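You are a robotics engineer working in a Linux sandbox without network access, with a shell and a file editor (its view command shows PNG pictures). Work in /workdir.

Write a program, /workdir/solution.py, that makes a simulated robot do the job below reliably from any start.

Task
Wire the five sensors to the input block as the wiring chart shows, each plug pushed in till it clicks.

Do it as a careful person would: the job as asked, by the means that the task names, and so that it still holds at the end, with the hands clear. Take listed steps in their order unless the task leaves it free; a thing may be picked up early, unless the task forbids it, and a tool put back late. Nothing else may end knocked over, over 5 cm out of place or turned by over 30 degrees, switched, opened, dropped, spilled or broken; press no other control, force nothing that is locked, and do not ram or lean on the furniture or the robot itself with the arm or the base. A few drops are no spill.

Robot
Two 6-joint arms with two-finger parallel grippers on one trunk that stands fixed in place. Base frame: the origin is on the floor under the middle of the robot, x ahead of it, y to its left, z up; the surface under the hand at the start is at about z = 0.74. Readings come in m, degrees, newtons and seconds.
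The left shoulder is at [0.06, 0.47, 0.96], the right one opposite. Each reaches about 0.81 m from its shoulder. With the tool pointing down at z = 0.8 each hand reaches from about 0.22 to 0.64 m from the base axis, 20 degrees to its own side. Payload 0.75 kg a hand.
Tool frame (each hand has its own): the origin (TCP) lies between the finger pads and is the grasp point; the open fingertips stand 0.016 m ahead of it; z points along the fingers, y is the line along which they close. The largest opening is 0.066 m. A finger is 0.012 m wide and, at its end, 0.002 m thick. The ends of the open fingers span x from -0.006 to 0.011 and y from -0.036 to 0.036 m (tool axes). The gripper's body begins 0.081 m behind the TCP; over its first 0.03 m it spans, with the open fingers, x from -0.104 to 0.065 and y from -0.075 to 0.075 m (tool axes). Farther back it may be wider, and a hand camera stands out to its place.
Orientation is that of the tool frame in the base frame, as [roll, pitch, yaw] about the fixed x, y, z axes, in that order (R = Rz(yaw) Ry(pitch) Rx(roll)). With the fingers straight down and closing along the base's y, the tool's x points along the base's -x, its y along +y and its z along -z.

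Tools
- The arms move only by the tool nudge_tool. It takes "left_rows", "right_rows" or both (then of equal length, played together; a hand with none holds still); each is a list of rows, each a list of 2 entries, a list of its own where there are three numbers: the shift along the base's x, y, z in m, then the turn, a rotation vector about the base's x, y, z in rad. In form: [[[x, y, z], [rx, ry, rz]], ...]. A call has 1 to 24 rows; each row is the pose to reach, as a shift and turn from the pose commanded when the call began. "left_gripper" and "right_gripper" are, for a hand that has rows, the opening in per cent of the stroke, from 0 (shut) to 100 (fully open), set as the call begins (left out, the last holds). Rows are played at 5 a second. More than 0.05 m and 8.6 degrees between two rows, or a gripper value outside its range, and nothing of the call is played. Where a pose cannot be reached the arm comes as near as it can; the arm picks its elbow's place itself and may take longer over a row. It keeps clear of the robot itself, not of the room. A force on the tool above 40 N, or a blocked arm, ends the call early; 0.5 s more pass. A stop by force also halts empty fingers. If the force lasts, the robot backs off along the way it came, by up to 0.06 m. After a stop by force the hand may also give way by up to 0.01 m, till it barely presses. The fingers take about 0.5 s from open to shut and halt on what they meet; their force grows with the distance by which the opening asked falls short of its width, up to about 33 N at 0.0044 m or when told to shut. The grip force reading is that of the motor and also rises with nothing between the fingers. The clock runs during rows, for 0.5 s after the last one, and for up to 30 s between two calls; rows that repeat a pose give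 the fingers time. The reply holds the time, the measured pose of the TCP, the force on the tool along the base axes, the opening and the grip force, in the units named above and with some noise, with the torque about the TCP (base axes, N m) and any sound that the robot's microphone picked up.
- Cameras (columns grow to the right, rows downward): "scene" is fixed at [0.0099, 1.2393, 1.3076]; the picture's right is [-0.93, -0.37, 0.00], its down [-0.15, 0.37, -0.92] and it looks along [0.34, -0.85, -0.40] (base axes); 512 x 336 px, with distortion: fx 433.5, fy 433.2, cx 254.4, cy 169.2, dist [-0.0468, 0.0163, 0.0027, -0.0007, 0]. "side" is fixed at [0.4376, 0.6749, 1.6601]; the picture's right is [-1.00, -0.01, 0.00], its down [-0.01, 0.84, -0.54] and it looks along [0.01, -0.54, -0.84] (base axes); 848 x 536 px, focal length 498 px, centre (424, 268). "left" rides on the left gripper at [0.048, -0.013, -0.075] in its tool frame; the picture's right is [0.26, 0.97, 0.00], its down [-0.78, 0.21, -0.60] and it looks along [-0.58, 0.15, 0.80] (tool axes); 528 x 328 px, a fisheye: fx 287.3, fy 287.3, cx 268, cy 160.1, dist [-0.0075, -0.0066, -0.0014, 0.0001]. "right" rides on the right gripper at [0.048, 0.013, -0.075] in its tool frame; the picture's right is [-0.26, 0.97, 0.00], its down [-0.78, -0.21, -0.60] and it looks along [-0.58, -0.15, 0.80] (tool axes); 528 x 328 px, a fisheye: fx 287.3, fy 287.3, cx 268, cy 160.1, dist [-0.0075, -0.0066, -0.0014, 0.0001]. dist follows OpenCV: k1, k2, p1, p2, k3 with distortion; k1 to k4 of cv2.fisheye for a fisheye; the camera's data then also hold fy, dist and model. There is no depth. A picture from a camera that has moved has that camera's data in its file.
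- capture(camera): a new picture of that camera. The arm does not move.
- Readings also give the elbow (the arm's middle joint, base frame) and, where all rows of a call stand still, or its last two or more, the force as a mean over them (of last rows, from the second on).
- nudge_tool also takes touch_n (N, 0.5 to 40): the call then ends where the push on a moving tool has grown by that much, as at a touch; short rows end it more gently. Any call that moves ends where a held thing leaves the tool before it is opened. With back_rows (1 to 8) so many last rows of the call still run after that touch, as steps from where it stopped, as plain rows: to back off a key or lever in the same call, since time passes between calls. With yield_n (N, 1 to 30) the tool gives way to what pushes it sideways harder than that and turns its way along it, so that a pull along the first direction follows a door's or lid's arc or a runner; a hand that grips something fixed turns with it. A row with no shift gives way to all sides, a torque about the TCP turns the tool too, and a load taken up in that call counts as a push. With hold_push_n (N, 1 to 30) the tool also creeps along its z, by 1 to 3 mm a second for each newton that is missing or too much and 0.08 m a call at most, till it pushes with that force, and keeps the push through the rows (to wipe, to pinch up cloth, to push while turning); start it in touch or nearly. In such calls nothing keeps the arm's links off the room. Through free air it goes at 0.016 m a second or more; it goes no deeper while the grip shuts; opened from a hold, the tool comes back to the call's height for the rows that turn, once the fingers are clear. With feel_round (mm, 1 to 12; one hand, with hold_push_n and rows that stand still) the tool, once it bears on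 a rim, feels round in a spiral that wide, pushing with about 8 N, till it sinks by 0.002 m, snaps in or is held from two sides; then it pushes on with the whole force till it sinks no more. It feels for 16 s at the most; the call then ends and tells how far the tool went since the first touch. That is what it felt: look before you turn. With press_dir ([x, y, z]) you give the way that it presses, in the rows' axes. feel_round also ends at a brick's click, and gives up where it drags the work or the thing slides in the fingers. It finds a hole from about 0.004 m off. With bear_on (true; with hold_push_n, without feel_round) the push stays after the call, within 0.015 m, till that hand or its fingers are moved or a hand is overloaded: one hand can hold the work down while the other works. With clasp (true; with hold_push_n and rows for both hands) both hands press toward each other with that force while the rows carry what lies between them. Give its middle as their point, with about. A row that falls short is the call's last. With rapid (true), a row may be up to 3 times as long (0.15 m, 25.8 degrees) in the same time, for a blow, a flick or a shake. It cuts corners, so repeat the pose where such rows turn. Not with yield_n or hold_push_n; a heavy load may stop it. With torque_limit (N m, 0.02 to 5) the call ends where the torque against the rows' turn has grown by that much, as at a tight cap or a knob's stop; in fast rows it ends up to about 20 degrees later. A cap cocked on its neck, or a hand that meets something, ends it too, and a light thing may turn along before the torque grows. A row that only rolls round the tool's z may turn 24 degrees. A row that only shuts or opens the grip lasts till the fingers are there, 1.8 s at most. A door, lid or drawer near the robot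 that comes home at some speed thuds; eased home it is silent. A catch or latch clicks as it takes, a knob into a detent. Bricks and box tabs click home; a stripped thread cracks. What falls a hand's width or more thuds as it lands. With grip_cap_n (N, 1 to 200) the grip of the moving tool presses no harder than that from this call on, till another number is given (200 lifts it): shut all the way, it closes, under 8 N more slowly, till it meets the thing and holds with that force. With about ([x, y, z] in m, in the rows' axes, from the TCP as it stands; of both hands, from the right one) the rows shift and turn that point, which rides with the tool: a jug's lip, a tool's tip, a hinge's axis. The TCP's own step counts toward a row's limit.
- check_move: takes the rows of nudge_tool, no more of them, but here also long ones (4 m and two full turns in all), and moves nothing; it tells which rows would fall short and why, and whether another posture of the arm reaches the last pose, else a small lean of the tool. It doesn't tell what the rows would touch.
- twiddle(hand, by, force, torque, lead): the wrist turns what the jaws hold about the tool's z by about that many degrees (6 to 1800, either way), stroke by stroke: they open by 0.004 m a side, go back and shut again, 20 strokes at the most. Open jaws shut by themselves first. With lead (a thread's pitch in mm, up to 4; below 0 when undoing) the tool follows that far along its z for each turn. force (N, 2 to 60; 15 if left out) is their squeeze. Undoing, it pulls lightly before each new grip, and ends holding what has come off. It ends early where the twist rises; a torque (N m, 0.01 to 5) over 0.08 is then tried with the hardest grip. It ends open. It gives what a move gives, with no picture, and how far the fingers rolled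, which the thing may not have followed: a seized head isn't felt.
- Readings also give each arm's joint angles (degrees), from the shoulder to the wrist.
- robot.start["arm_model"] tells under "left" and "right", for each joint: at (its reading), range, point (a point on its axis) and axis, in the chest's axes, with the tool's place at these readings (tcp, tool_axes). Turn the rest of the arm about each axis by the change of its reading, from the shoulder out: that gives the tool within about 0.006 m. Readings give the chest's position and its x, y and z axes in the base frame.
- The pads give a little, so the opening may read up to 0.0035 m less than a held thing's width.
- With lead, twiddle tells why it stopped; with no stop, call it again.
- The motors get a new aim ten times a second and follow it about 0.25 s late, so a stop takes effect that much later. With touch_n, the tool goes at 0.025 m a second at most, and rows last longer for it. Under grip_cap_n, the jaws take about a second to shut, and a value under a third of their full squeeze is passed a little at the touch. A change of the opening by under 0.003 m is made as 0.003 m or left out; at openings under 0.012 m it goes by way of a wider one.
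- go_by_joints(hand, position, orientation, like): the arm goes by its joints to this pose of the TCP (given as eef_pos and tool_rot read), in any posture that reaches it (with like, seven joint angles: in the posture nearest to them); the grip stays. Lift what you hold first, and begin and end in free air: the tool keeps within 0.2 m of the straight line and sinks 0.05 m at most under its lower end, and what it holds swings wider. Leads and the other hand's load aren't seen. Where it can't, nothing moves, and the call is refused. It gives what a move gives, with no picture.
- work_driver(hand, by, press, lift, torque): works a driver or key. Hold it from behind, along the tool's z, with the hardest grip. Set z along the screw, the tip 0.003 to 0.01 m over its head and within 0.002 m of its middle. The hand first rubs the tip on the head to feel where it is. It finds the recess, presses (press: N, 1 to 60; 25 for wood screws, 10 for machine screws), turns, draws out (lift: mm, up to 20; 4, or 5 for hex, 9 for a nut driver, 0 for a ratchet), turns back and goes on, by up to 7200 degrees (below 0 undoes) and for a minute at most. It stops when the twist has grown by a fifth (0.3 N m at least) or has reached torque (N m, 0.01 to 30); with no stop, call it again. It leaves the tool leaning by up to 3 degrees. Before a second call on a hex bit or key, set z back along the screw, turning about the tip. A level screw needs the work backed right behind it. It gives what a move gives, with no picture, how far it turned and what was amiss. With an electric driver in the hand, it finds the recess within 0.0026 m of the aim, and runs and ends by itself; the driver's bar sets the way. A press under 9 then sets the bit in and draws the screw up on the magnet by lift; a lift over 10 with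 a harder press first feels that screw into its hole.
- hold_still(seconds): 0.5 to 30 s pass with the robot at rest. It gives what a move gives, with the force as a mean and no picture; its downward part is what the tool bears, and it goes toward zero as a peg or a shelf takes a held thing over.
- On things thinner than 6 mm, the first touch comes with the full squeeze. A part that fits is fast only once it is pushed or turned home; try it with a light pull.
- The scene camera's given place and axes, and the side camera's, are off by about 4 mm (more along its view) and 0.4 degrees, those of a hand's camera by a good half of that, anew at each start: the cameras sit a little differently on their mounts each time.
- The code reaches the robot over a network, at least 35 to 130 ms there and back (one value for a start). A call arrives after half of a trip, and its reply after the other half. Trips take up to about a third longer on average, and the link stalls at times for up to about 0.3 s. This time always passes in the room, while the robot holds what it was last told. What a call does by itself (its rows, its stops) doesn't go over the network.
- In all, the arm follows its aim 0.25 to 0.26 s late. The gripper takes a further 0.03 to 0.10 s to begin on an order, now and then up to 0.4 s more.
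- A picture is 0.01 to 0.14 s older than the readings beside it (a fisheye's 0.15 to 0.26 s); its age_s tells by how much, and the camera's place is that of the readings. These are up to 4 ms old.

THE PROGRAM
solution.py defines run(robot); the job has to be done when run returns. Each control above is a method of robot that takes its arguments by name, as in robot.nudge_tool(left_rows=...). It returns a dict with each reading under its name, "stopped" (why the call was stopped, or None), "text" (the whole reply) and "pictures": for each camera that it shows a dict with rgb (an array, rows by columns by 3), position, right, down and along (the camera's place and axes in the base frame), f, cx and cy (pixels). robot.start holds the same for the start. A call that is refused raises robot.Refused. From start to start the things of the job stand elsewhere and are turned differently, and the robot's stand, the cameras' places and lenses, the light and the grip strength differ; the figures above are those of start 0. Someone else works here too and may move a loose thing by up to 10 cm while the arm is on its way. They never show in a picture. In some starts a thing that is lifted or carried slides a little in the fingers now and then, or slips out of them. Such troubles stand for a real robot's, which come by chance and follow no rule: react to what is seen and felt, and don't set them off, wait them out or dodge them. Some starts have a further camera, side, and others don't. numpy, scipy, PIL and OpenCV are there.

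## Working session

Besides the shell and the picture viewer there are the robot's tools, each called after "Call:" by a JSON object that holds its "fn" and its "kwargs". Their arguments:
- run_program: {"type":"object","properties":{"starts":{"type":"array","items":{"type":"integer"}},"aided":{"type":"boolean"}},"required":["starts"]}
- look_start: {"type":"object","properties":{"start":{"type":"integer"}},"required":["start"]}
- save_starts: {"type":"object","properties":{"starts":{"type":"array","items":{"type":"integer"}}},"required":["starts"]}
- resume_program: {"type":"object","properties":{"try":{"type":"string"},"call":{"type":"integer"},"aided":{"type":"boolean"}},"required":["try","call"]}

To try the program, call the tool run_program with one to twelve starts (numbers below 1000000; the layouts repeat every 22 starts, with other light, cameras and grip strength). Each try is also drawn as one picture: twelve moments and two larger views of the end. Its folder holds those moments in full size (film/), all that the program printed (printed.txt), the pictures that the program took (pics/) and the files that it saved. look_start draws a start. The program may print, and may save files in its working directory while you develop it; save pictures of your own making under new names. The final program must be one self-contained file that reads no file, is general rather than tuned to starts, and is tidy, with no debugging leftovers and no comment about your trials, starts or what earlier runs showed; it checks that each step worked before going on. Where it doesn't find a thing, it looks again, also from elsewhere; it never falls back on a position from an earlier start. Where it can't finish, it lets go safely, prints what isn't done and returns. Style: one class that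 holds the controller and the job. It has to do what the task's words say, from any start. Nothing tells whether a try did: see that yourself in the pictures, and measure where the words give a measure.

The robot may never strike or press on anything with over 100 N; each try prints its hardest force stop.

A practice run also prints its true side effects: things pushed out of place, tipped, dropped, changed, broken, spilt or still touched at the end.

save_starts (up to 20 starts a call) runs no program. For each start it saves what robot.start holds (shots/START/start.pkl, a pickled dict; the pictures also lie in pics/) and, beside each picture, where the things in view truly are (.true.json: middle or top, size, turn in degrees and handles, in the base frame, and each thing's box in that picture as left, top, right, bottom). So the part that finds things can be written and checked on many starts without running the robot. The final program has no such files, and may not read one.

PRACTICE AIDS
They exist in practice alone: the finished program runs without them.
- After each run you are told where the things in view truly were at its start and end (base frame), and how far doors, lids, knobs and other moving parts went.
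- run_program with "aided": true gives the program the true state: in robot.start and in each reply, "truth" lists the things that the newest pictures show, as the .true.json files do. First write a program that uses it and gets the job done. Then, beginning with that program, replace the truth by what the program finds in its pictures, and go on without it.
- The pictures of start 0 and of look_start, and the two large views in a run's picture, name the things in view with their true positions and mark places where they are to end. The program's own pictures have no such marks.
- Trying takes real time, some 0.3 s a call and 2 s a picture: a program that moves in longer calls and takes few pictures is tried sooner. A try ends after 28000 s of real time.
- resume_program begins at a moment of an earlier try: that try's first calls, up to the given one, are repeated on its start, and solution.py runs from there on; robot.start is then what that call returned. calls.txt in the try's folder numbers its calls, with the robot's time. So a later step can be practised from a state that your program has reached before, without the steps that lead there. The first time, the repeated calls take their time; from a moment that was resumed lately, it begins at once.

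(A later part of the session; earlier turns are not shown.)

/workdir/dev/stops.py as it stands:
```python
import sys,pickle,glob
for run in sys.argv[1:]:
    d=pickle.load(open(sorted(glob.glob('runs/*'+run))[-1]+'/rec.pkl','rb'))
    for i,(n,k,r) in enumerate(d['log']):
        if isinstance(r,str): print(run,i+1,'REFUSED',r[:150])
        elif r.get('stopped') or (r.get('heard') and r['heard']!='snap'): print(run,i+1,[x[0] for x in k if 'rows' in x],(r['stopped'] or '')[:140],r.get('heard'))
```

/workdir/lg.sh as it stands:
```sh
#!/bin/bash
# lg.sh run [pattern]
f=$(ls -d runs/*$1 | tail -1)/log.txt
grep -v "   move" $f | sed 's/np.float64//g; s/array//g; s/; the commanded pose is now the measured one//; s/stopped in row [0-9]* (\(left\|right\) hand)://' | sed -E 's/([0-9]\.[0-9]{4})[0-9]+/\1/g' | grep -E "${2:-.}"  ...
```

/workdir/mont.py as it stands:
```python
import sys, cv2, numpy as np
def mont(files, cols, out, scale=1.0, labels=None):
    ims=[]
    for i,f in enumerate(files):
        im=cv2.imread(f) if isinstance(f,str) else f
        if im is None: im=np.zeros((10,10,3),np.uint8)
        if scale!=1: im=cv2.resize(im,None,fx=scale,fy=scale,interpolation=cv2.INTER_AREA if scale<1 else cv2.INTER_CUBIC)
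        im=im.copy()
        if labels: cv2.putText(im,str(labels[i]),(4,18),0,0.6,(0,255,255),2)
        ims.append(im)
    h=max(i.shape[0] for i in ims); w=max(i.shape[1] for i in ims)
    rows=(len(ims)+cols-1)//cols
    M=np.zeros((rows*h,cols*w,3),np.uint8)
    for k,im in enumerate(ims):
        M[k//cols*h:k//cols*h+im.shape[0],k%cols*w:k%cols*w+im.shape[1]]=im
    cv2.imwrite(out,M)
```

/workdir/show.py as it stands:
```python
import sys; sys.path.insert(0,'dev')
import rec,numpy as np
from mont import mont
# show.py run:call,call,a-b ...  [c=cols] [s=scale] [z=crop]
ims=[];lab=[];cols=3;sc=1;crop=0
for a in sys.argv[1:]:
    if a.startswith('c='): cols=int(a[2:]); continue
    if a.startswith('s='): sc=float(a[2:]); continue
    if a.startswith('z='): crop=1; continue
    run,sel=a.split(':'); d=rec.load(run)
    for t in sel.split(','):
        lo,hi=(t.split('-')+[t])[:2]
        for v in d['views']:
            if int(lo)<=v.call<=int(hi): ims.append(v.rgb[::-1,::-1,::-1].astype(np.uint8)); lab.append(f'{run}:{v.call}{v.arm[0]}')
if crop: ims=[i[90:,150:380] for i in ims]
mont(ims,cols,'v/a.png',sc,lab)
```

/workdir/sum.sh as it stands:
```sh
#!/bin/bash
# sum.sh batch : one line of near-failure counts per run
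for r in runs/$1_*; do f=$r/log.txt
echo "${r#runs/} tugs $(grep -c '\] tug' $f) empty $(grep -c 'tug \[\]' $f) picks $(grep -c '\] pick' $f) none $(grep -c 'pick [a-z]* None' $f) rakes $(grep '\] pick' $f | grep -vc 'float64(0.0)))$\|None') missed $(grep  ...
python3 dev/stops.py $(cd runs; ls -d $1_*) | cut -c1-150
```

Call:
{"fn": "run_program", "kwargs": {"starts": [317,318,319,320,321,322,323,324,325,326,327,328]}}

```text
start 317: the program ran to its end; ended at 604 s after 385 calls; force stops 0; side effects: none; picture: runs/037_start317/film.png
truly, at the start (base frame, m): sensor lead middle [0.244, -0.057, 0.743]; sensor plug middle [0.267, 0.272, 0.747], turned -180.0 degrees; sensor plug middle [0.242, -0.388, 0.747], turned -177.0 degrees; sensor lead middle [0.286, -0.122, 0.744]; sensor plug middle [0.219, 0.203, 0.747], turned 22.0 degrees; sensor plug middle [0.323, -0.454, 0.746], turned -172.0 degrees; sensor lead middle [0.362, -0.116, 0.743]; sensor plug middle [0.355, 0.218, 0.747], turned -176.0 degrees; sensor plug middle [0.368, -0.451, 0.747], turned -179.0 degrees; sensor lead middle [0.329, -0.017, 0.743]; sensor plug middle [0.336, 0.317, 0.747], turned -2.0 degrees; sensor plug middle [0.35, -0.349, 0.747], turned -166.0 degrees; sensor lead middle [0.439, -0.196, 0.743]; sensor plug middle [0.393, 0.136, 0.747], turned -172.0 degrees; sensor plug middle [0.488, -0.527, 0.747], turned -171.0 degrees; wiring chart middle [0.686, -0.148, 0.873], turned -74.0 degrees
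truly, at the end (base frame, m): sensor lead middle [0.335, -0.108, 0.766]; sensor plug middle [0.449, 0.143, 0.79], turned 60.0 degrees; sensor plug middle [0.45, -0.36, 0.79], turned -91.0 degrees; sensor lead middle [0.297, -0.081, 0.757]; sensor plug middle [0.449, 0.091, 0.789], turned -84.0 degrees; sensor plug middle [0.449, -0.234, 0.79], turned -92.0 degrees; sensor lead middle [0.341, 0.054, 0.757]; sensor plug middle [0.45, 0.299, 0.79], turned 88.0 degrees; sensor plug middle [0.449, -0.192, 0.79], turned -141.0 degrees; sensor lead middle [0.347, -0.013, 0.758]; sensor plug middle [0.45, 0.247, 0.789], turned -85.0 degrees; sensor plug middle [0.45, -0.276, 0.79], turned -175.0 degrees; sensor lead middle [0.31, 0.018, 0.759]; sensor plug middle [0.45, 0.195, 0.79], turned 88.0 degrees; sensor plug middle [0.449, -0.15, 0.79], turned 101.0 degrees

start 318: the program ran to its end; ended at 686 s after 441 calls; force stops 0; side effects: none; picture: runs/037_start318/film.png
truly, at the start (base frame, m): sensor lead middle [0.354, -0.117, 0.746]; sensor plug middle [0.317, 0.21, 0.746], turned 6.0 degrees; sensor plug middle [0.387, -0.439, 0.746], turned 166.0 degrees; sensor lead middle [0.354, 0.084, 0.744]; sensor plug middle [0.369, 0.418, 0.746], turned 178.0 degrees; sensor plug middle [0.347, -0.25, 0.746], turned 5.0 degrees; sensor lead middle [0.38, -0.042, 0.743]; sensor plug middle [0.392, 0.292, 0.747], turned 180.0 degrees; sensor plug middle [0.358, -0.375, 0.747], turned 178.0 degrees; sensor lead middle [0.426, 0.069, 0.743]; sensor plug middle [0.45, 0.403, 0.747], turned -4.0 degrees; sensor plug middle [0.401, -0.265, 0.747], turned 177.0 degrees; sensor lead middle [0.461, -0.104, 0.743]; sensor plug middle [0.446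, 0.23, 0.747], turned -177.0 degrees; sensor plug middle [0.477, -0.438, 0.747], turned -177.0 degrees
truly, at the end (base frame, m): sensor lead middle [0.387, -0.057, 0.758]; sensor plug middle [0.5, 0.141, 0.79], turned -87.0 degrees; sensor plug middle [0.5, -0.184, 0.79], turned -92.0 degrees; sensor lead middle [0.387, -0.058, 0.765]; sensor plug middle [0.5, 0.193, 0.79], turned 89.0 degrees; sensor plug middle [0.5, -0.31, 0.79], turned 90.0 degrees; sensor lead middle [0.366, 0.032, 0.756]; sensor plug middle [0.499, 0.245, 0.79], turned 72.0 degrees; sensor plug middle [0.5, -0.1, 0.79], turned -25.0 degrees; sensor lead middle [0.401, 0.035, 0.757]; sensor plug middle [0.499, 0.297, 0.789], turned -83.0 degrees; sensor plug middle [0.5, -0.226, 0.79], turned -90.0 degrees; sensor lead middle [0.395, 0.079, 0.758]; sensor plug middle [0.499, 0.348, 0.79], turned 92.0 degrees; sensor plug middle [0.499, -0.142, 0.789], turned -142.0 degrees
[138] MISSED left 0.0034

start 319: the program ran to its end; ended at 571 s after 386 calls; force stops 0; side effects: none; picture: runs/037_start319/film.png
truly, at the start (base frame, m): sensor lead middle [0.367, -0.043, 0.743]; sensor plug middle [0.352, 0.281, 0.747], turned -9.0 degrees; sensor plug middle [0.388, -0.367, 0.747], turned -26.0 degrees; sensor lead middle [0.362, -0.074, 0.744]; sensor plug middle [0.383, 0.26, 0.746], turned -5.0 degrees; sensor plug middle [0.343, -0.408, 0.746], turned 176.0 degrees; sensor lead middle [0.409, 0.046, 0.744]; sensor plug middle [0.421, 0.378, 0.746], turned -177.0 degrees; sensor plug middle [0.423, -0.285, 0.746], turned 3.0 degrees; sensor lead middle [0.417, 0.044, 0.743]; sensor plug middle [0.377, 0.371, 0.747], turned -171.0 degrees; sensor plug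 middle [0.462, -0.284, 0.747], turned -175.0 degrees; sensor lead middle [0.513, 0.042, 0.743]; sensor plug middle [0.527, 0.376, 0.747], turned 179.0 degrees; sensor plug middle [0.499, -0.293, 0.747], turned 178.0 degrees
truly, at the end (base frame, m): sensor lead middle [0.436, -0.053, 0.761]; sensor plug middle [0.55, 0.193, 0.79], turned -89.0 degrees; sensor plug middle [0.55, -0.31, 0.79], turned 112.0 degrees; sensor lead middle [0.414, -0.022, 0.757]; sensor plug middle [0.549, 0.141, 0.789], turned -85.0 degrees; sensor plug middle [0.55, -0.184, 0.789], turned -94.0 degrees; sensor lead middle [0.445, 0.036, 0.761]; sensor plug middle [0.549, 0.297, 0.789], turned 85.0 degrees; sensor plug middle [0.549, -0.226, 0.789], turned 97.0 degrees; sensor lead middle [0.442, 0.095, 0.761]; sensor plug middle [0.55, 0.349, 0.79], turned 65.0 degrees; sensor plug middle [0.55, -0.142, 0.79], turned 121.0 degrees; sensor lead middle [0.462, 0.068, 0.758]; sensor plug middle [0.55, 0.245, 0.79], turned 88.0 degrees; sensor plug middle [0.55, -0.1, 0.79], turned -91.0 degrees

start 320: the program ran to its end; ended at 602 s after 397 calls; force stops 0; side effects: none; picture: runs/037_start320/film.png
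truly, at the start (base frame, m): sensor lead middle [0.316, 0.105, 0.743]; sensor plug middle [0.317, 0.44, 0.747], turned 0.0 degrees; sensor plug middle [0.315, -0.23, 0.747], turned 180.0 degrees; sensor lead middle [0.37, 0.165, 0.745]; sensor plug middle [0.372, 0.499, 0.747], turned 180.0 degrees; sensor plug middle [0.348, -0.167, 0.746], turned -13.0 degrees; sensor lead middle [0.335, 0.017, 0.745]; sensor plug middle [0.385, 0.346, 0.746], turned 167.0 degrees; sensor plug middle [0.328, -0.316, 0.746], turned -1.0 degrees; sensor lead middle [0.389, 0.055, 0.743]; sensor plug middle [0.419, 0.388, 0.747], turned -5.0 degrees; sensor plug middle [0.358, -0.279, 0.747], turned 176.0 degrees; sensor lead middle [0.443, 0.045, 0.743]; sensor plug middle [0.457, 0.38, 0.747], turned 179.0 degrees; sensor plug middle [0.431, -0.289, 0.747], turned 178.0 degrees
truly, at the end (base frame, m): sensor lead middle [0.383, 0.042, 0.767]; sensor plug middle [0.5, 0.293, 0.789], turned -77.0 degrees; sensor plug middle [0.5, -0.21, 0.789], turned -94.0 degrees; sensor lead middle [0.393, 0.135, 0.765]; sensor plug middle [0.499, 0.396, 0.789], turned 93.0 degrees; sensor plug middle [0.499, -0.126, 0.789], turned 87.0 degrees; sensor lead middle [0.37, 0.054, 0.759]; sensor plug middle [0.499, 0.241, 0.789], turned 94.0 degrees; sensor plug middle [0.5, -0.084, 0.79], turned 88.0 degrees; sensor lead middle [0.384, 0.202, 0.758]; sensor plug middle [0.5, 0.449, 0.79], turned -80.0 degrees; sensor plug middle [0.5, -0.042, 0.79], turned -99.0 degrees; sensor lead middle [0.38, 0.135, 0.761]; sensor plug middle [0.5, 0.345, 0.79], turned 89.0 degrees; sensor plug middle [0.5, -0.001, 0.79], turned -100.0 degrees

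start 321: the program ran to its end; ended at 689 s after 450 calls; force stops 0; side effects: none; picture: runs/037_start321/film.png
truly, at the start (base frame, m): sensor lead middle [0.339, 0.066, 0.743]; sensor plug middle [0.304, 0.399, 0.747], turned 6.0 degrees; sensor plug middle [0.374, -0.267, 0.747], turned 3.0 degrees; sensor lead middle [0.37, 0.253, 0.743]; sensor plug middle [0.374, 0.587, 0.747], turned 180.0 degrees; sensor plug middle [0.391, -0.08, 0.747], turned -168.0 degrees; sensor lead middle [0.423, 0.099, 0.744]; sensor plug middle [0.375, 0.421, 0.747], turned -173.0 degrees; sensor plug middle [0.494, -0.225, 0.747], turned -175.0 degrees; sensor lead middle [0.406, 0.18, 0.743]; sensor plug middle [0.41, 0.51, 0.746], turned 9.0 degrees; sensor plug middle [0.398, -0.153, 0.747], turned 177.0 degrees; sensor lead middle [0.461, 0.057, 0.743]; sensor plug middle [0.48, 0.387, 0.746], turned -3.0 degrees; sensor plug middle [0.421, -0.271, 0.746], turned 178.0 degrees
truly, at the end (base frame, m): sensor lead middle [0.395, 0.191, 0.762]; sensor plug middle [0.499, 0.447, 0.79], turned -77.0 degrees; sensor plug middle [0.5, -0.075, 0.79], turned 132.0 degrees; sensor lead middle [0.386, 0.178, 0.76]; sensor plug middle [0.499, 0.292, 0.791], turned -96.0 degrees; sensor plug middle [0.5, -0.034, 0.79], turned -92.0 degrees; sensor lead middle [0.345, 0.21, 0.756]; sensor plug middle [0.499, 0.395, 0.789], turned 86.0 degrees; sensor plug middle [0.499, 0.05, 0.789], turned -150.0 degrees; sensor lead middle [0.382, 0.253, 0.757]; sensor plug middle [0.5, 0.499, 0.79], turned -89.0 degrees; sensor plug middle [0.499, 0.009, 0.789], turned -95.0 degrees; sensor lead middle [0.403, 0.077, 0.767]; sensor plug middle [0.499, 0.343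, 0.789], turned 84.0 degrees; sensor plug middle [0.499, -0.16, 0.789], turned 97.0 degrees

start 322: the program ran to its end; ended at 595 s after 400 calls; force stops 1, the hardest at 40 N; side effects: none; picture: runs/037_start322/film.png
truly, at the start (base frame, m): sensor lead middle [0.35, 0.007, 0.743]; sensor plug middle [0.335, 0.342, 0.747], turned 2.0 degrees; sensor plug middle [0.364, -0.327, 0.747], turned -177.0 degrees; sensor lead middle [0.376, 0.075, 0.743]; sensor plug middle [0.366, 0.41, 0.747], turned -178.0 degrees; sensor plug middle [0.387, -0.259, 0.747], turned -178.0 degrees; sensor lead middle [0.526, 0.108, 0.743]; sensor plug middle [0.527, 0.442, 0.747], turned -8.0 degrees; sensor plug middle [0.523, -0.226, 0.747], turned 179.0 degrees; sensor lead middle [0.45, 0.02, 0.743]; sensor plug middle [0.475, 0.354, 0.747], turned -4.0 degrees; sensor plug middle [0.425, -0.314, 0.747], turned 176.0 degrees; sensor lead middle [0.495, 0.049, 0.743]; sensor plug middle [0.539, 0.371, 0.748], turned -57.0 degrees; sensor plug middle [0.504, -0.284, 0.747], turned 178.0 degrees; wiring chart middle [0.758, 0.057, 0.873], turned -94.0 degrees
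truly, at the end (base frame, m): sensor lead middle [0.443, 0.088, 0.763]; sensor plug middle [0.55, 0.347, 0.79], turned -56.0 degrees; sensor plug middle [0.55, -0.176, 0.79], turned 106.0 degrees; sensor lead middle [0.435, -0.008, 0.764]; sensor plug middle [0.549, 0.243, 0.789], turned 30.0 degrees; sensor plug middle [0.55, -0.26, 0.79], turned -96.0 degrees; sensor lead middle [0.436, 0.153, 0.759]; sensor plug middle [0.55, 0.399, 0.789], turned 87.0 degrees; sensor plug middle [0.549, -0.092, 0.789], turned -150.0 degrees; sensor lead middle [0.406, 0.051, 0.754]; sensor plug middle [0.549, 0.191, 0.79], turned -66.0 degrees; sensor plug middle [0.55, -0.134, 0.79], turned -108.0 degrees; sensor lead middle [0.42, 0.079, 0.759]; sensor plug middle [0.55, 0.295, 0.79], turned 88.0 degrees; sensor plug middle [0.55, -0.05, 0.79], turned 95.0 degrees
[142] TROUBLE a plug slipped out of the left hand
[146] stray left [0.491 0.399 0.814] [0.502 0.423 0.747]

start 323: the program ran to its end; ended at 671 s after 442 calls; force stops 0; side effects: none; picture: runs/037_start323/film.png
truly, at the start (base frame, m): sensor lead middle [0.32, -0.047, 0.743]; sensor plug middle [0.312, 0.287, 0.746], turned 1.0 degrees; sensor plug middle [0.34, -0.38, 0.747], turned -160.0 degrees; sensor lead middle [0.392, 0.13, 0.743]; sensor plug middle [0.447, 0.457, 0.747], turned 171.0 degrees; sensor plug middle [0.353, -0.199, 0.747], turned -9.0 degrees; sensor lead middle [0.455, -0.084, 0.743]; sensor plug middle [0.48, 0.25, 0.747], turned 179.0 degrees; sensor plug middle [0.429, -0.418, 0.747], turned 176.0 degrees; sensor lead middle [0.419, 0.031, 0.743]; sensor plug middle [0.403, 0.363, 0.748], turned -156.0 degrees; sensor plug middle [0.414, -0.301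, 0.747], turned 0.0 degrees; sensor lead middle [0.367, -0.144, 0.743]; sensor plug middle [0.449, 0.178, 0.747], turned -23.0 degrees; sensor plug middle [0.302, -0.471, 0.747], turned 169.0 degrees
truly, at the end (base frame, m): sensor lead middle [0.392, -0.052, 0.757]; sensor plug middle [0.499, 0.193, 0.789], turned -82.0 degrees; sensor plug middle [0.499, -0.31, 0.789], turned -97.0 degrees; sensor lead middle [0.405, 0.056, 0.762]; sensor plug middle [0.499, 0.142, 0.79], turned 86.0 degrees; sensor plug middle [0.5, -0.184, 0.79], turned 90.0 degrees; sensor lead middle [0.362, 0.048, 0.756]; sensor plug middle [0.499, 0.245, 0.789], turned 82.0 degrees; sensor plug middle [0.499, -0.1, 0.789], turned -116.0 degrees; sensor lead middle [0.401, 0.035, 0.758]; sensor plug middle [0.499, 0.296, 0.79], turned -87.0 degrees; sensor plug middle [0.499, -0.226, 0.789], turned -97.0 degrees; sensor lead middle [0.396, 0.085, 0.759]; sensor plug middle [0.5, 0.349, 0.79], turned -85.0 degrees; sensor plug middle [0.499, -0.142, 0.79], turned -93.0 degrees
[148] LAY DOWN right [ 0.374 -0.369  0.765]
[161] stray right [ 0.373 -0.37   0.747] [ 0.372 -0.375  0.747]
[229] TROUBLE a plug slipped out of the right hand

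start 324: the program ran to its end; ended at 564 s after 385 calls; force stops 0; side effects: none; picture: runs/037_start324/film.png
truly, at the start (base frame, m): sensor lead middle [0.29, 0.097, 0.743]; sensor plug middle [0.295, 0.431, 0.747], turned -1.0 degrees; sensor plug middle [0.285, -0.238, 0.747], turned -180.0 degrees; sensor lead middle [0.364, -0.019, 0.743]; sensor plug middle [0.346, 0.316, 0.747], turned -176.0 degrees; sensor plug middle [0.383, -0.353, 0.747], turned -177.0 degrees; sensor lead middle [0.382, 0.098, 0.743]; sensor plug middle [0.373, 0.432, 0.747], turned -175.0 degrees; sensor plug middle [0.389, -0.237, 0.747], turned -178.0 degrees; sensor lead middle [0.446, 0.12, 0.743]; sensor plug middle [0.467, 0.454, 0.747], turned -4.0 degrees; sensor plug middle [0.425, -0.214, 0.747], turned 177.0 degrees; sensor lead middle [0.485, 0.023, 0.743]; sensor plug middle [0.474, 0.357, 0.747], turned -177.0 degrees; sensor plug middle [0.498, -0.312, 0.747], turned -178.0 degrees
truly, at the end (base frame, m): sensor lead middle [0.387, -0.009, 0.764]; sensor plug middle [0.499, 0.243, 0.791], turned 111.0 degrees; sensor plug middle [0.5, -0.26, 0.79], turned 124.0 degrees; sensor lead middle [0.348, 0.021, 0.756]; sensor plug middle [0.5, 0.191, 0.79], turned 86.0 degrees; sensor plug middle [0.5, -0.134, 0.79], turned 151.0 degrees; sensor lead middle [0.395, 0.089, 0.759]; sensor plug middle [0.5, 0.347, 0.79], turned 84.0 degrees; sensor plug middle [0.5, -0.176, 0.79], turned -91.0 degrees; sensor lead middle [0.392, 0.153, 0.756]; sensor plug middle [0.5, 0.399, 0.79], turned 88.0 degrees; sensor plug middle [0.5, -0.092, 0.79], turned -149.0 degrees; sensor lead middle [0.384, 0.135, 0.759]; sensor plug middle [0.499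, 0.295, 0.79], turned 85.0 degrees; sensor plug middle [0.5, -0.05, 0.79], turned 91.0 degrees

start 325: the program ran to its end; ended at 574 s after 384 calls; force stops 0; side effects: none; picture: runs/037_start325/film.png
truly, at the start (base frame, m): sensor lead middle [0.248, 0.044, 0.743]; sensor plug middle [0.247, 0.379, 0.747], turned 0.0 degrees; sensor plug middle [0.249, -0.291, 0.747], turned -179.0 degrees; sensor lead middle [0.282, 0.121, 0.743]; sensor plug middle [0.289, 0.456, 0.747], turned 179.0 degrees; sensor plug middle [0.275, -0.214, 0.747], turned 179.0 degrees; sensor lead middle [0.337, -0.005, 0.743]; sensor plug middle [0.343, 0.329, 0.747], turned -178.0 degrees; sensor plug middle [0.331, -0.34, 0.747], turned 179.0 degrees; sensor lead middle [0.409, 0.152, 0.743]; sensor plug middle [0.436, 0.48, 0.746], turned -7.0 degrees; sensor plug middle [0.364, -0.168, 0.747], turned 159.0 degrees; sensor lead middle [0.401, 0.026, 0.745]; sensor plug middle [0.403, 0.356, 0.746], turned -8.0 degrees; sensor plug middle [0.368, -0.303, 0.746], turned 174.0 degrees
truly, at the end (base frame, m): sensor lead middle [0.337, -0.009, 0.76]; sensor plug middle [0.449, 0.243, 0.789], turned -85.0 degrees; sensor plug middle [0.45, -0.26, 0.79], turned -86.0 degrees; sensor lead middle [0.345, 0.085, 0.76]; sensor plug middle [0.45, 0.347, 0.79], turned 58.0 degrees; sensor plug middle [0.449, -0.176, 0.79], turned -89.0 degrees; sensor lead middle [0.292, 0.026, 0.759]; sensor plug middle [0.45, 0.191, 0.79], turned -88.0 degrees; sensor plug middle [0.45, -0.134, 0.79], turned -91.0 degrees; sensor lead middle [0.364, 0.178, 0.756]; sensor plug middle [0.45, 0.295, 0.79], turned -90.0 degrees; sensor plug middle [0.45, -0.05, 0.79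], turned -94.0 degrees; sensor lead middle [0.348, 0.138, 0.758]; sensor plug middle [0.45, 0.399, 0.79], turned -88.0 degrees; sensor plug middle [0.45, -0.092, 0.79], turned -92.0 degrees

start 326: the program ran to its end; ended at 752 s after 482 calls; force stops 4, the hardest at 48 N; side effects: none; picture: runs/037_start326/film.png
truly, at the start (base frame, m): sensor lead middle [0.4, -0.187, 0.743]; sensor plug middle [0.369, 0.146, 0.747], turned 5.0 degrees; sensor plug middle [0.431, -0.52, 0.747], turned -174.0 degrees; sensor lead middle [0.342, -0.064, 0.743]; sensor plug middle [0.334, 0.271, 0.747], turned -178.0 degrees; sensor plug middle [0.351, -0.398, 0.747], turned -178.0 degrees; sensor lead middle [0.523, 0.029, 0.743]; sensor plug middle [0.532, 0.362, 0.747], turned 175.0 degrees; sensor plug middle [0.522, -0.304, 0.747], turned -178.0 degrees; sensor lead middle [0.46, -0.06, 0.743]; sensor plug middle [0.463, 0.275, 0.747], turned -1.0 degrees; sensor plug middle [0.457, -0.395, 0.747], turned -180.0 degrees; sensor lead middle [0.537, -0.064, 0.744]; sensor plug middle [0.551, 0.269, 0.746], turned 178.0 degrees; sensor plug middle [0.537, -0.399, 0.746], turned 0.0 degrees
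truly, at the end (base frame, m): sensor lead middle [0.394, -0.084, 0.758]; sensor plug middle [0.55, 0.091, 0.79], turned -87.0 degrees; sensor plug middle [0.549, -0.234, 0.789], turned -95.0 degrees; sensor lead middle [0.439, -0.108, 0.758]; sensor plug middle [0.55, 0.143, 0.789], turned 86.0 degrees; sensor plug middle [0.549, -0.36, 0.79], turned 90.0 degrees; sensor lead middle [0.447, 0.055, 0.756]; sensor plug middle [0.55, 0.299, 0.79], turned -91.0 degrees; sensor plug middle [0.55, -0.192, 0.789], turned -94.0 degrees; sensor lead middle [0.449, -0.013, 0.76]; sensor plug middle [0.55, 0.247, 0.79], turned 63.0 degrees; sensor plug middle [0.55, -0.276, 0.79], turned 134.0 degrees; sensor lead middle [0.467, 0.018, 0.759]; sensor plug middle [0.55, 0.195, 0.79], turned 90.0 degrees; sensor plug middle [0.55, -0.15, 0.79], turned 90.0 degrees
[228] NO CLICK left stuck
[231] LAY DOWN left [0.374 0.294 0.765]
[242] stray left [0.376 0.295 0.747] [0.375 0.295 0.747]
[277] NO CLICK left stuck
[280] LAY DOWN left [0.374 0.354 0.765]
[291] stray left [0.373 0.356 0.747] [0.379 0.369 0.747]

start 327: the program ran to its end; ended at 574 s after 388 calls; force stops 0; side effects: none; picture: runs/037_start327/film.png
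truly, at the start (base frame, m): sensor lead middle [0.346, 0.044, 0.743]; sensor plug middle [0.341, 0.379, 0.747], turned 1.0 degrees; sensor plug middle [0.35, -0.29, 0.747], turned -178.0 degrees; sensor lead middle [0.389, 0.025, 0.743]; sensor plug middle [0.394, 0.36, 0.747], turned 180.0 degrees; sensor plug middle [0.385, -0.31, 0.747], turned 179.0 degrees; sensor lead middle [0.477, 0.063, 0.743]; sensor plug middle [0.503, 0.394, 0.746], turned 1.0 degrees; sensor plug middle [0.437, -0.268, 0.746], turned 175.0 degrees; sensor lead middle [0.488, 0.051, 0.744]; sensor plug middle [0.441, 0.37, 0.746], turned -7.0 degrees; sensor plug middle [0.533, -0.268, 0.747], turned 177.0 degrees; sensor lead middle [0.499, -0.033, 0.743]; sensor plug middle [0.516, 0.3, 0.747], turned -3.0 degrees; sensor plug middle [0.481, -0.365, 0.747], turned -173.0 degrees
truly, at the end (base frame, m): sensor lead middle [0.447, 0.039, 0.761]; sensor plug middle [0.55, 0.297, 0.79], turned -87.0 degrees; sensor plug middle [0.549, -0.226, 0.789], turned -156.0 degrees; sensor lead middle [0.439, -0.049, 0.761]; sensor plug middle [0.549, 0.193, 0.789], turned 1.0 degrees; sensor plug middle [0.55, -0.31, 0.79], turned 92.0 degrees; sensor lead middle [0.435, 0.103, 0.757]; sensor plug middle [0.55, 0.349, 0.79], turned 88.0 degrees; sensor plug middle [0.55, -0.142, 0.789], turned -168.0 degrees; sensor lead middle [0.412, 0.033, 0.758]; sensor plug middle [0.549, 0.245, 0.79], turned -86.0 degrees; sensor plug middle [0.55, -0.1, 0.789], turned 150.0 degrees; sensor lead middle [0.44, -0.008, 0.755]; sensor plug middle [0.55, 0.142, 0.79], turned 86.0 degrees; sensor plug middle [0.549, -0.184, 0.789], turned -129.0 degrees

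start 328: the program ran to its end; ended at 617 s after 398 calls; force stops 0; side effects: none; picture: runs/037_start328/film.png
truly, at the start (base frame, m): sensor lead middle [0.489, 0.019, 0.743]; sensor plug middle [0.532, 0.347, 0.746], turned -9.0 degrees; sensor plug middle [0.432, -0.3, 0.747], turned -173.0 degrees; sensor lead middle [0.378, 0.05, 0.743]; sensor plug middle [0.387, 0.385, 0.747], turned 179.0 degrees; sensor plug middle [0.373, -0.285, 0.747], turned -179.0 degrees; sensor lead middle [0.409, 0.123, 0.744]; sensor plug middle [0.415, 0.456, 0.746], turned 177.0 degrees; sensor plug middle [0.484, -0.189, 0.747], turned 33.0 degrees; sensor lead middle [0.468, 0.183, 0.743]; sensor plug middle [0.458, 0.518, 0.747], turned 2.0 degrees; sensor plug middle [0.492, -0.15, 0.747], turned -171.0 degrees; sensor lead middle [0.519, 0.09, 0.744]; sensor plug middle [0.498, 0.402, 0.746], turned 161.0 degrees; sensor plug middle [0.529, -0.232, 0.746], turned 1.0 degrees
truly, at the end (base frame, m): sensor lead middle [0.434, 0.169, 0.757]; sensor plug middle [0.55, 0.345, 0.79], turned -88.0 degrees; sensor plug middle [0.55, 0.0, 0.79], turned -91.0 degrees; sensor lead middle [0.439, 0.044, 0.76]; sensor plug middle [0.55, 0.293, 0.79], turned 87.0 degrees; sensor plug middle [0.549, -0.21, 0.789], turned -168.0 degrees; sensor lead middle [0.443, 0.138, 0.76]; sensor plug middle [0.549, 0.396, 0.789], turned 87.0 degrees; sensor plug middle [0.55, -0.125, 0.79], turned 92.0 degrees; sensor lead middle [0.442, 0.14, 0.757]; sensor plug middle [0.549, 0.242, 0.789], turned -87.0 degrees; sensor plug middle [0.55, -0.084, 0.79], turned -92.0 degrees; sensor lead middle [0.445, 0.19, 0.758]; sensor plug middle [0.549, 0.448, 0.79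], turned -85.0 degrees; sensor plug middle [0.55, -0.042, 0.789], turned -92.0 degrees
```

```bash
cd /workdir; ./sum.sh 037; grep -H "stands\|retry\|SNAG" runs/037_*/log.txt | sed 's/runs.037_//; s/.log.txt//' | cut -c1-120
```

```text
037_start317 tugs 4 empty 0 picks 10 none 0 rakes 0 missed 0 noclick 0 lay 0 trouble 0 calib 2 rechecks 2
037_start318 tugs 4 empty 0 picks 12 none 0 rakes 2 missed 1 noclick 0 lay 0 trouble 0 calib 2 rechecks 2
037_start319 tugs 4 empty 0 picks 10 none 0 rakes 0 missed 0 noclick 0 lay 0 trouble 0 calib 2 rechecks 2
037_start320 tugs 4 empty 0 picks 10 none 0 rakes 1 missed 0 noclick 0 lay 0 trouble 0 calib 2 rechecks 2
037_start321 tugs 7 empty 0 picks 10 none 0 rakes 1 missed 0 noclick 0 lay 0 trouble 0 calib 2 rechecks 2
037_start322 tugs 4 empty 0 picks 11 none 0 rakes 0 missed 0 noclick 0 lay 0 trouble 1 calib 2 rechecks 2
037_start323 tugs 4 empty 0 picks 12 none 0 rakes 1 missed 0 noclick 0 lay 1 trouble 1 calib 2 rechecks 2
037_start324 tugs 4 empty 0 picks 10 none 0 rakes 1 missed 0 noclick 0 lay 0 trouble 0 calib 2 rechecks 2
037_start325 tugs 5 empty 0 picks 10 none 0 rakes 1 missed 0 noclick 0 lay 0 trouble 0 calib 2 rechecks 2
037_start326 tugs 4 empty 0 picks 12 none 0 rakes 1 missed 0 noclick 2 lay 2 trouble 0 calib 2 rechecks 2
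037_start327 tugs 5 empty 1 picks 10 none 0 rakes 0 missed 0 noclick 0 lay 0 trouble 0 calib 2 rechecks 2
037_start328 tugs 6 empty 0 picks 10 none 0 rakes 1 missed 0 noclick 0 lay 0 trouble 0 calib 2 rechecks 2
037_start317 334 ['r'] stopped in row 3 (right hand): the force on the tool changed by as much as was asked; the commanded pose now lies on the row's 
037_start318 136 ['l'] stopped in row 7 (left hand): the force on the tool changed by as much as was asked; the commanded pose now lies on the row's l
037_start318 137 ['l'] stopped in row 3 (left hand): the force on the tool changed by as much as was asked; the commanded pose now lies on the row's l
037_start322 99 ['r'] stopped in row 5 (right hand): the force on the tool passed its limit at 40 N (the readings are from after the stop); the comman
037_start322 142 ['l', 'r'] stopped in row 5 (left hand): the held thing left the tool; the commanded pose is now the measured one None
037_start323 229 ['r'] stopped in row 4 (right hand): the held thing left the tool; the commanded pose is now the measured one None
037_start326 222 ['l'] stopped in row 2 (left hand): the force on the tool passed its limit at 40 N (the readings are from after the stop); the comman
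037_start326 224 ['l'] stopped in row 2 (left hand): the force on the tool passed its limit at 40 N (the readings are from after the stop); the comman
037_start326 227 ['l'] stopped in row 3 (left hand): the force on the tool passed its limit at 48 N (the readings are from after the stop); the comman
037_start326 271 ['l'] stopped in row 4 (left hand): the force on the tool passed its limit at 40 N (the readings are from after the stop); the comman
start326:[229] stands left [3.7 3.3] [0.23 0.21]
start326:[278] stands left [ -0.9 -57. ] [0.01 0.  ]
```

```bash
cd /workdir; ./lg.sh 037_start326 "push left|try left|stands|firm left|pick left|place" 170 | awk -F'[][]' '$2>195 && $2<325'; python3 show.py 037_start326:211-229,255-278 c=4 s=1
```

```text
[201]   place [ 0.2  2.4 10.4] ends [ 0.1 -0.9]
[210] firm left [ 0.  -0.3] 0.0125
[212] push left 4 0.033   [-31.7  -0.5  -1.6] [ 0.1  0.4 -0.3] [-11.  10.   0.]
[213] push left 4 0.0305   [-29.1  -1.4   0.7] [-0.1 -0.2 -0.2] [-12.   9.   1.]
[214] push left 4 0.028   [-27.2  -2.8   2.1] [-0.2  0.2 -0.4] [-12.  10.   1.]
[215] push left 4 0   [-24.2  -2.1   0.4] [ 0.1 -0.2  0.1] [-14.  12.   2.] [0. 0. 0.] [ 2. -1. -1.]
[216] push left 4 5   [-24.2  -2.    0.3] [ 0.2 -0.1  0.2] [-20.  12.   3.] [ 5. -0.  0.] [ 8. -2. -2.]
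[217] push left 4 10   [-24.   -1.9  -0.3] [0.1 0.  0.3] [-18.   7.   3.] [10. -0.  0.] [ 6.  3. -2.]
[218] push left 4 14   [-23.9  -1.9  -0.3] [-0.1 -0.1  0.4] [-30.  14.   1.] [14. -0.  0.] [18. -4.  0.]
[219] push left 4 17   [-23.   -2.   -1.2] [0.2 0.1 0.4] [-17.  -1.   1.] [17. -0.  0.] [ 5. 12. -0.]
[220] push left 4 20   [-22.4  -2.   -1.1] [0.2 0.3 0.4] [-26.   6.  -0.] [20. -0.  0.] [14.  4.  1.]
[221] push left 4 23   [-13.1   0.8   3.8] [0.2 1.6 0.1] [-27.   6.   0.] [23. -2.  0.] [15.  4.  1.]
[222] push left 4 26 the force on the tool passed i  [-12.8   0.4   3.9] [0.4 1.4 0.4] [10. -9.  4.] [26. -6.  0.] [-22.  19.  -3.]
[223] push left 4 10   [-12.8   0.4   4.2] [0.4 0.8 0.1] [-33.  18.   3.] [10. -0.  0.] [21. -8. -2.]
[224] push left 4 20 the force on the tool passed i  [-13.    0.3   4.3] [0.5 0.7 0.3] [ 2. -2.  3.] [20. -0.  0.] [-14.  12.  -2.]
[225] push left 4 10   [-12.7   0.4   4.3] [0.3 0.2 0.6] [-30.  15.   2.] [10. -0.  0.] [18. -5. -1.]
[226] push left 4 20   [-10.4   0.4   2.6] [0.3 0.8 0.5] [-14.  -7.   4.] [20. -0.  0.] [ 2. 17. -3.]
[227] push left 4 38 the force on the tool passed i  [-9.7 -0.1  3.2] [0.6 0.9 0.4] [0. 0. 0.] [ 38. -17.   0.] [-13.  10.   1.]
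[228] try left [0.8 0. ] [ 3.3  2.1 27.2] stuck 0.0098 38
[229] stands left [3.7 3.3] [0.23 0.21]
[244] pick left (([0.3744, 0.2942, 0.747 ]), 71, (0.94)) (0.0, (0.0), (([71., 10.,  0.]), (0.024), (0.0)))
[251]   place [-0.2  0.8 10.2] ends [-0.5 -0.7]
[261] firm left [-0. -0.] 0.0117
[263] push left 4 0.033   [-31.8  -1.8  -0.6] [-0.2  0.1  0.1] [-11.  10.   1.]
[264] push left 4 0.0305   [-28.6  -2.1   1.3] [-0.3  0.1  0.1] [-11.  10.   1.]
[265] push left 4 0.028   [-25.3  -4.1   2.6] [-0.1  0.4 -0.4] [ 2. -2.  2.]
[266] push left 4 0   [-24.3  -6.2   2.4] [-0.1 -0.4 -0.3] [-17.  12.   2.] [0. 0. 0.] [ 5. -2. -0.]
[267] push left 4 5   [-24.2  -7.    1.9] [-0.1 -0.3 -0.3] [-5. -3.  4.] [ 5. -0.  0.] [-7. 13. -3.]
[268] push left 4 10   [-24.2  -7.5  -0.7] [-0.5 -0.2 -0.4] [-7. -5.  3.] [10. -0.  0.] [-5. 15. -2.]
[269] push left 4 14   [-23.9  -7.5  -1.6] [-0.5 -0.2 -0.3] [-7. -9.  3.] [14. -0.  0.] [-4. 19. -2.]
[270] push left 4 17   [-23.9  -7.4  -1.7] [-0.3 -0.1 -0.2] [-20.   0.  -1.] [17. -0.  0.] [ 9. 10.  2.]
[271] push left 4 20 the force on the tool passed i  [-23.   -8.8   1.5] [-0.1  0.1 -0.2] [ 4. -4. -0.] [20. -0.  0.] [-15.  14.   2.]
[272] push left 4 10   [-22.6  -9.3  -1.4] [-0.5  0.5 -0.5] [  0. -11.   0.] [10. -0.  0.] [-12.  21.   1.]
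[273] push left 4 20   [-22.3  -9.5  -1.8] [-0.2  0.9 -0.9] [-12. -10.  -0.] [20. -0.  0.] [ 1. 20.  1.]
[274] push left 4 34   [-12.7 -14.5   6.4] [-0.6  3.  -2.3] [-24.   5.  -2.] [ 34. -13.   0.] [12.  5.  2.]
[275] push left 4 10   [ -5.7 -15.9  19. ] [-1.1  3.6 -2.8] [-23.  12.  -2.] [10. -0.  0.] [11. -2.  3.]
[276] push left 4 20   [ -5.5 -15.8  19. ] [-0.8  3.4 -2.7] [-36.  15.  -0.] [20. -0.  0.] [24. -5.  1.]
[277] try left [0.8 0. ] [ 4.6  2.6 25.2] stuck 0.0052 20
[278] stands left [ -0.9 -57. ] [0.01 0.  ]
[293] pick left (([0.3792, 0.3692, 0.747 ]), 50, (0.94)) (0.0, (0.0), (([50., 10.,  0.]), (0.024), (0.0)))
[300]   place [-0.3  1.3 11.3] ends [-0.7 -0.9]
[310] firm left [-1.  -0.5] 0.0117
[312] push left 4 0.033   [-32.5  -0.1   1. ] [ 0.1  0.4 -0.3] [-10.   9.   1.]
[313] push left 4 0.0305   [-30.2   0.7   0.1] [ 0.  -0.2 -0.1] [-10.   9.   1.]
[314] push left 4 0.028   [-28.3  -0.8  -0.8] [-0.  -0.2 -0.2] [-11.  11.   1.]
[315] push left 4 0   [-22.8   0.6  -0.6] [0.3 0.  0.2] [-14.  11.   2.] [0. 0. 0.] [ 2. -0. -1.]
[316] push left 4 5   [-20.9   0.6  -0.9] [0.2 0.1 0.1] [ 1. -5.  2.] [ 5. -0.  0.] [-12.  16.  -2.]
[317] push left 4 10   [-19.3   0.8  -0.6] [0.1 0.3 0.2] [-7. -3.  3.] [10. -0.  0.] [-4. 14. -2.]
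[318] push left 4 14   [-17.4   0.6  -0.5] [0.3 0.3 0.3] [-26.  12.  -2.] [14. -0.  0.] [15. -1.  3.]
[319] push left 4 17  snap [-14.4   0.5  -0.6] [-0.   0.3  0.3] [-32.  14.  -1.] [17. -0.  0.] [21. -3.  2.]
[320] push left 4 12   [-14.2   0.2  -0.6] [ 0.3 -0.1  0.6] [-33.  17.   4.] [12. -0.  0.] [22. -6. -3.]
[321] try left [0.8 0. ] [ 1.4 -0.8 28.2] click 0.0145 17
```

View /workdir/v/a.png

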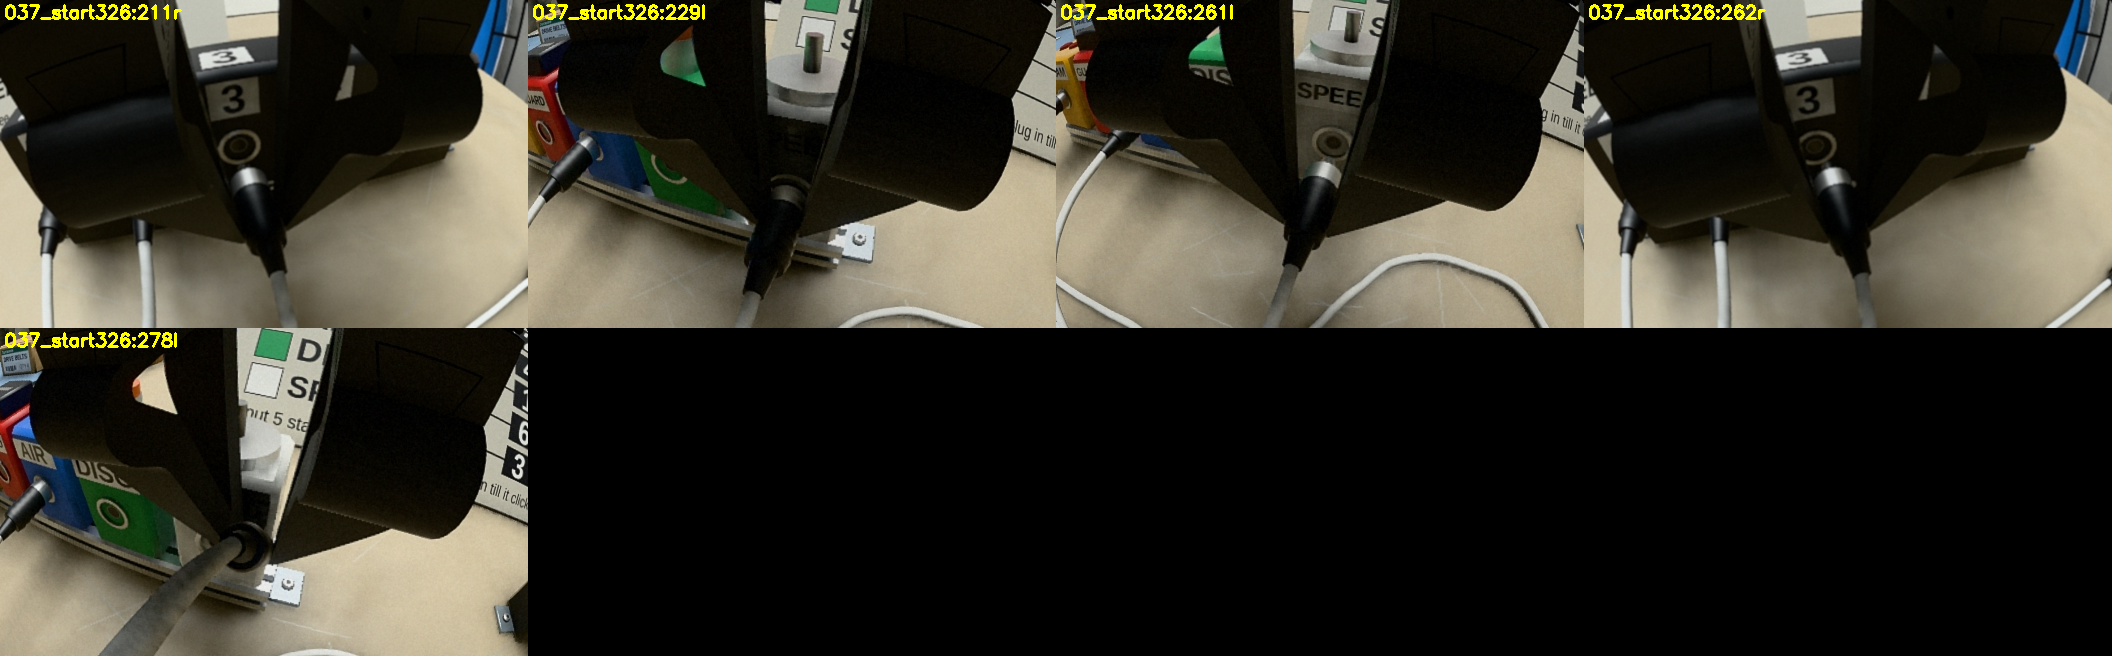

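```bash
cd /workdir; cat > dev/t45.py <<'EOF'
import sys,re,glob,numpy as np
rows=[]
for r in sorted(glob.glob('runs/03[017]_*')):
    cur={}; 
    for l in open(r+'/log.txt'):
        l=l.replace('np.float64','')
        m=re.search(r'push (\w+) (\d) ([\d.]+) [a-z ]*\[([^\]]*)\]',l)
        if m:
            k=float(m[3]); 
            if k not in cur: cur[k]=np.array(m[4].split(),float)
            slot=m[2]
        m=re.search(r'\] try (\w+) \[([^\]]*)\] \[([^\]]*)\] (\w+) ([\d.]+) (\d+)',l)
        if m:
            miss=np.array(m[2].split(),float); e=np.array(m[3].split(),float)
            rows.append((r[5:],m[1][0]+slot,np.linalg.norm(e[:2]-miss),e[2],m[4],-cur[10][0] if 10 in cur else 0,-cur[14][0] if 14 in cur else 0,int(m[6]),e[:2])); cur={}
err=np.array([r[2] for r in rows]); ok=np.array([r[4]=='click' for r in rows]); F=np.array([r[7] for r in rows])
for a,b in ((0,.5),(.5,1),(1,1.5),(1.5,2),(2,2.5),(2.5,3),(3,9)):
    s=(err>=a)&(err<b); print(a,b,s.sum(),(~ok[s]).sum(),F[s&ok].mean().round(1) if (s&ok).any() else '')
print('d14 click',np.percentile([r[6] for r in rows if r[4]=='click'],[50,90,95,98,99,100]))
for r in rows:
    if r[4]!='click' or r[6]>22: print(r[0],r[1],round(r[2],1),*r[3:])
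EOF
python3 dev/t45.py
```

```text
0 0.5 104 2 18.1
0.5 1 164 8 17.5
1 1.5 54 2 17.1
1.5 2 13 1 18.0
2 2.5 2 1 20.0
2.5 3 2 1 14.0
3 9 3 2 17.0
d14 click [18.7   20.3   20.7   21.052 21.276 22.9  ]
030_start303 l2 0.5 28.6 rim 25.4 25.3 14 [-0.5 -0. ]
030_start303 l2 0.2 28.0 rim 25.5 25.5 14 [1.  0.1]
030_start303 l0 0.4 28.6 click 23.4 22.9 26 [0.4 0.9]
030_start303 r3 0.6 28.1 stuck 21.5 21.1 38 [0.1 0.4]
030_start305 l4 0.3 28.1 rim 24.5 24.4 14 [ 0.7 -0.2]
031_start306 r1 0.6 28.4 rim 24.1 24.1 14 [ 0.3 -0.6]
031_start306 r1 2.1 29.3 rim 24.5 24.1 14 [ 1.1 -0.9]
031_start306 r5 0.5 28.8 stuck 21.3 19.6 26 [0.5 1.1]
031_start313 l2 1.3 28.5 stuck 23.9 23.8 29 [ 0.4 -1.2]
031_start313 l2 0.8 27.8 rim 24.5 24.5 14 [ 0.5 -0.6]
031_start313 l2 0.8 28.1 rim 24.4 24.3 14 [-1.4  1.3]
031_start313 l2 0.6 28.5 rim 24.6 24.5 14 [0.9 0.4]
031_start313 l2 1.4 25.9 rim 24.2 24.1 14 [-0.3 -1.8]
031_start314 r2 0.5 28.0 stuck 20.6 19.7 29 [-0.5  0.6]
031_start316 r0 2.6 29.1 rim 25.2 24.9 14 [ 2.  -1.6]
031_start316 l1 1.7 28.2 rim 24.7 24.6 14 [ 0.6 -1.6]
037_start326 l4 3.3 27.2 stuck 24.0 23.9 38 [3.3 2.1]
037_start326 l4 4.6 25.2 stuck 24.2 23.9 20 [4.6 2.6]
```

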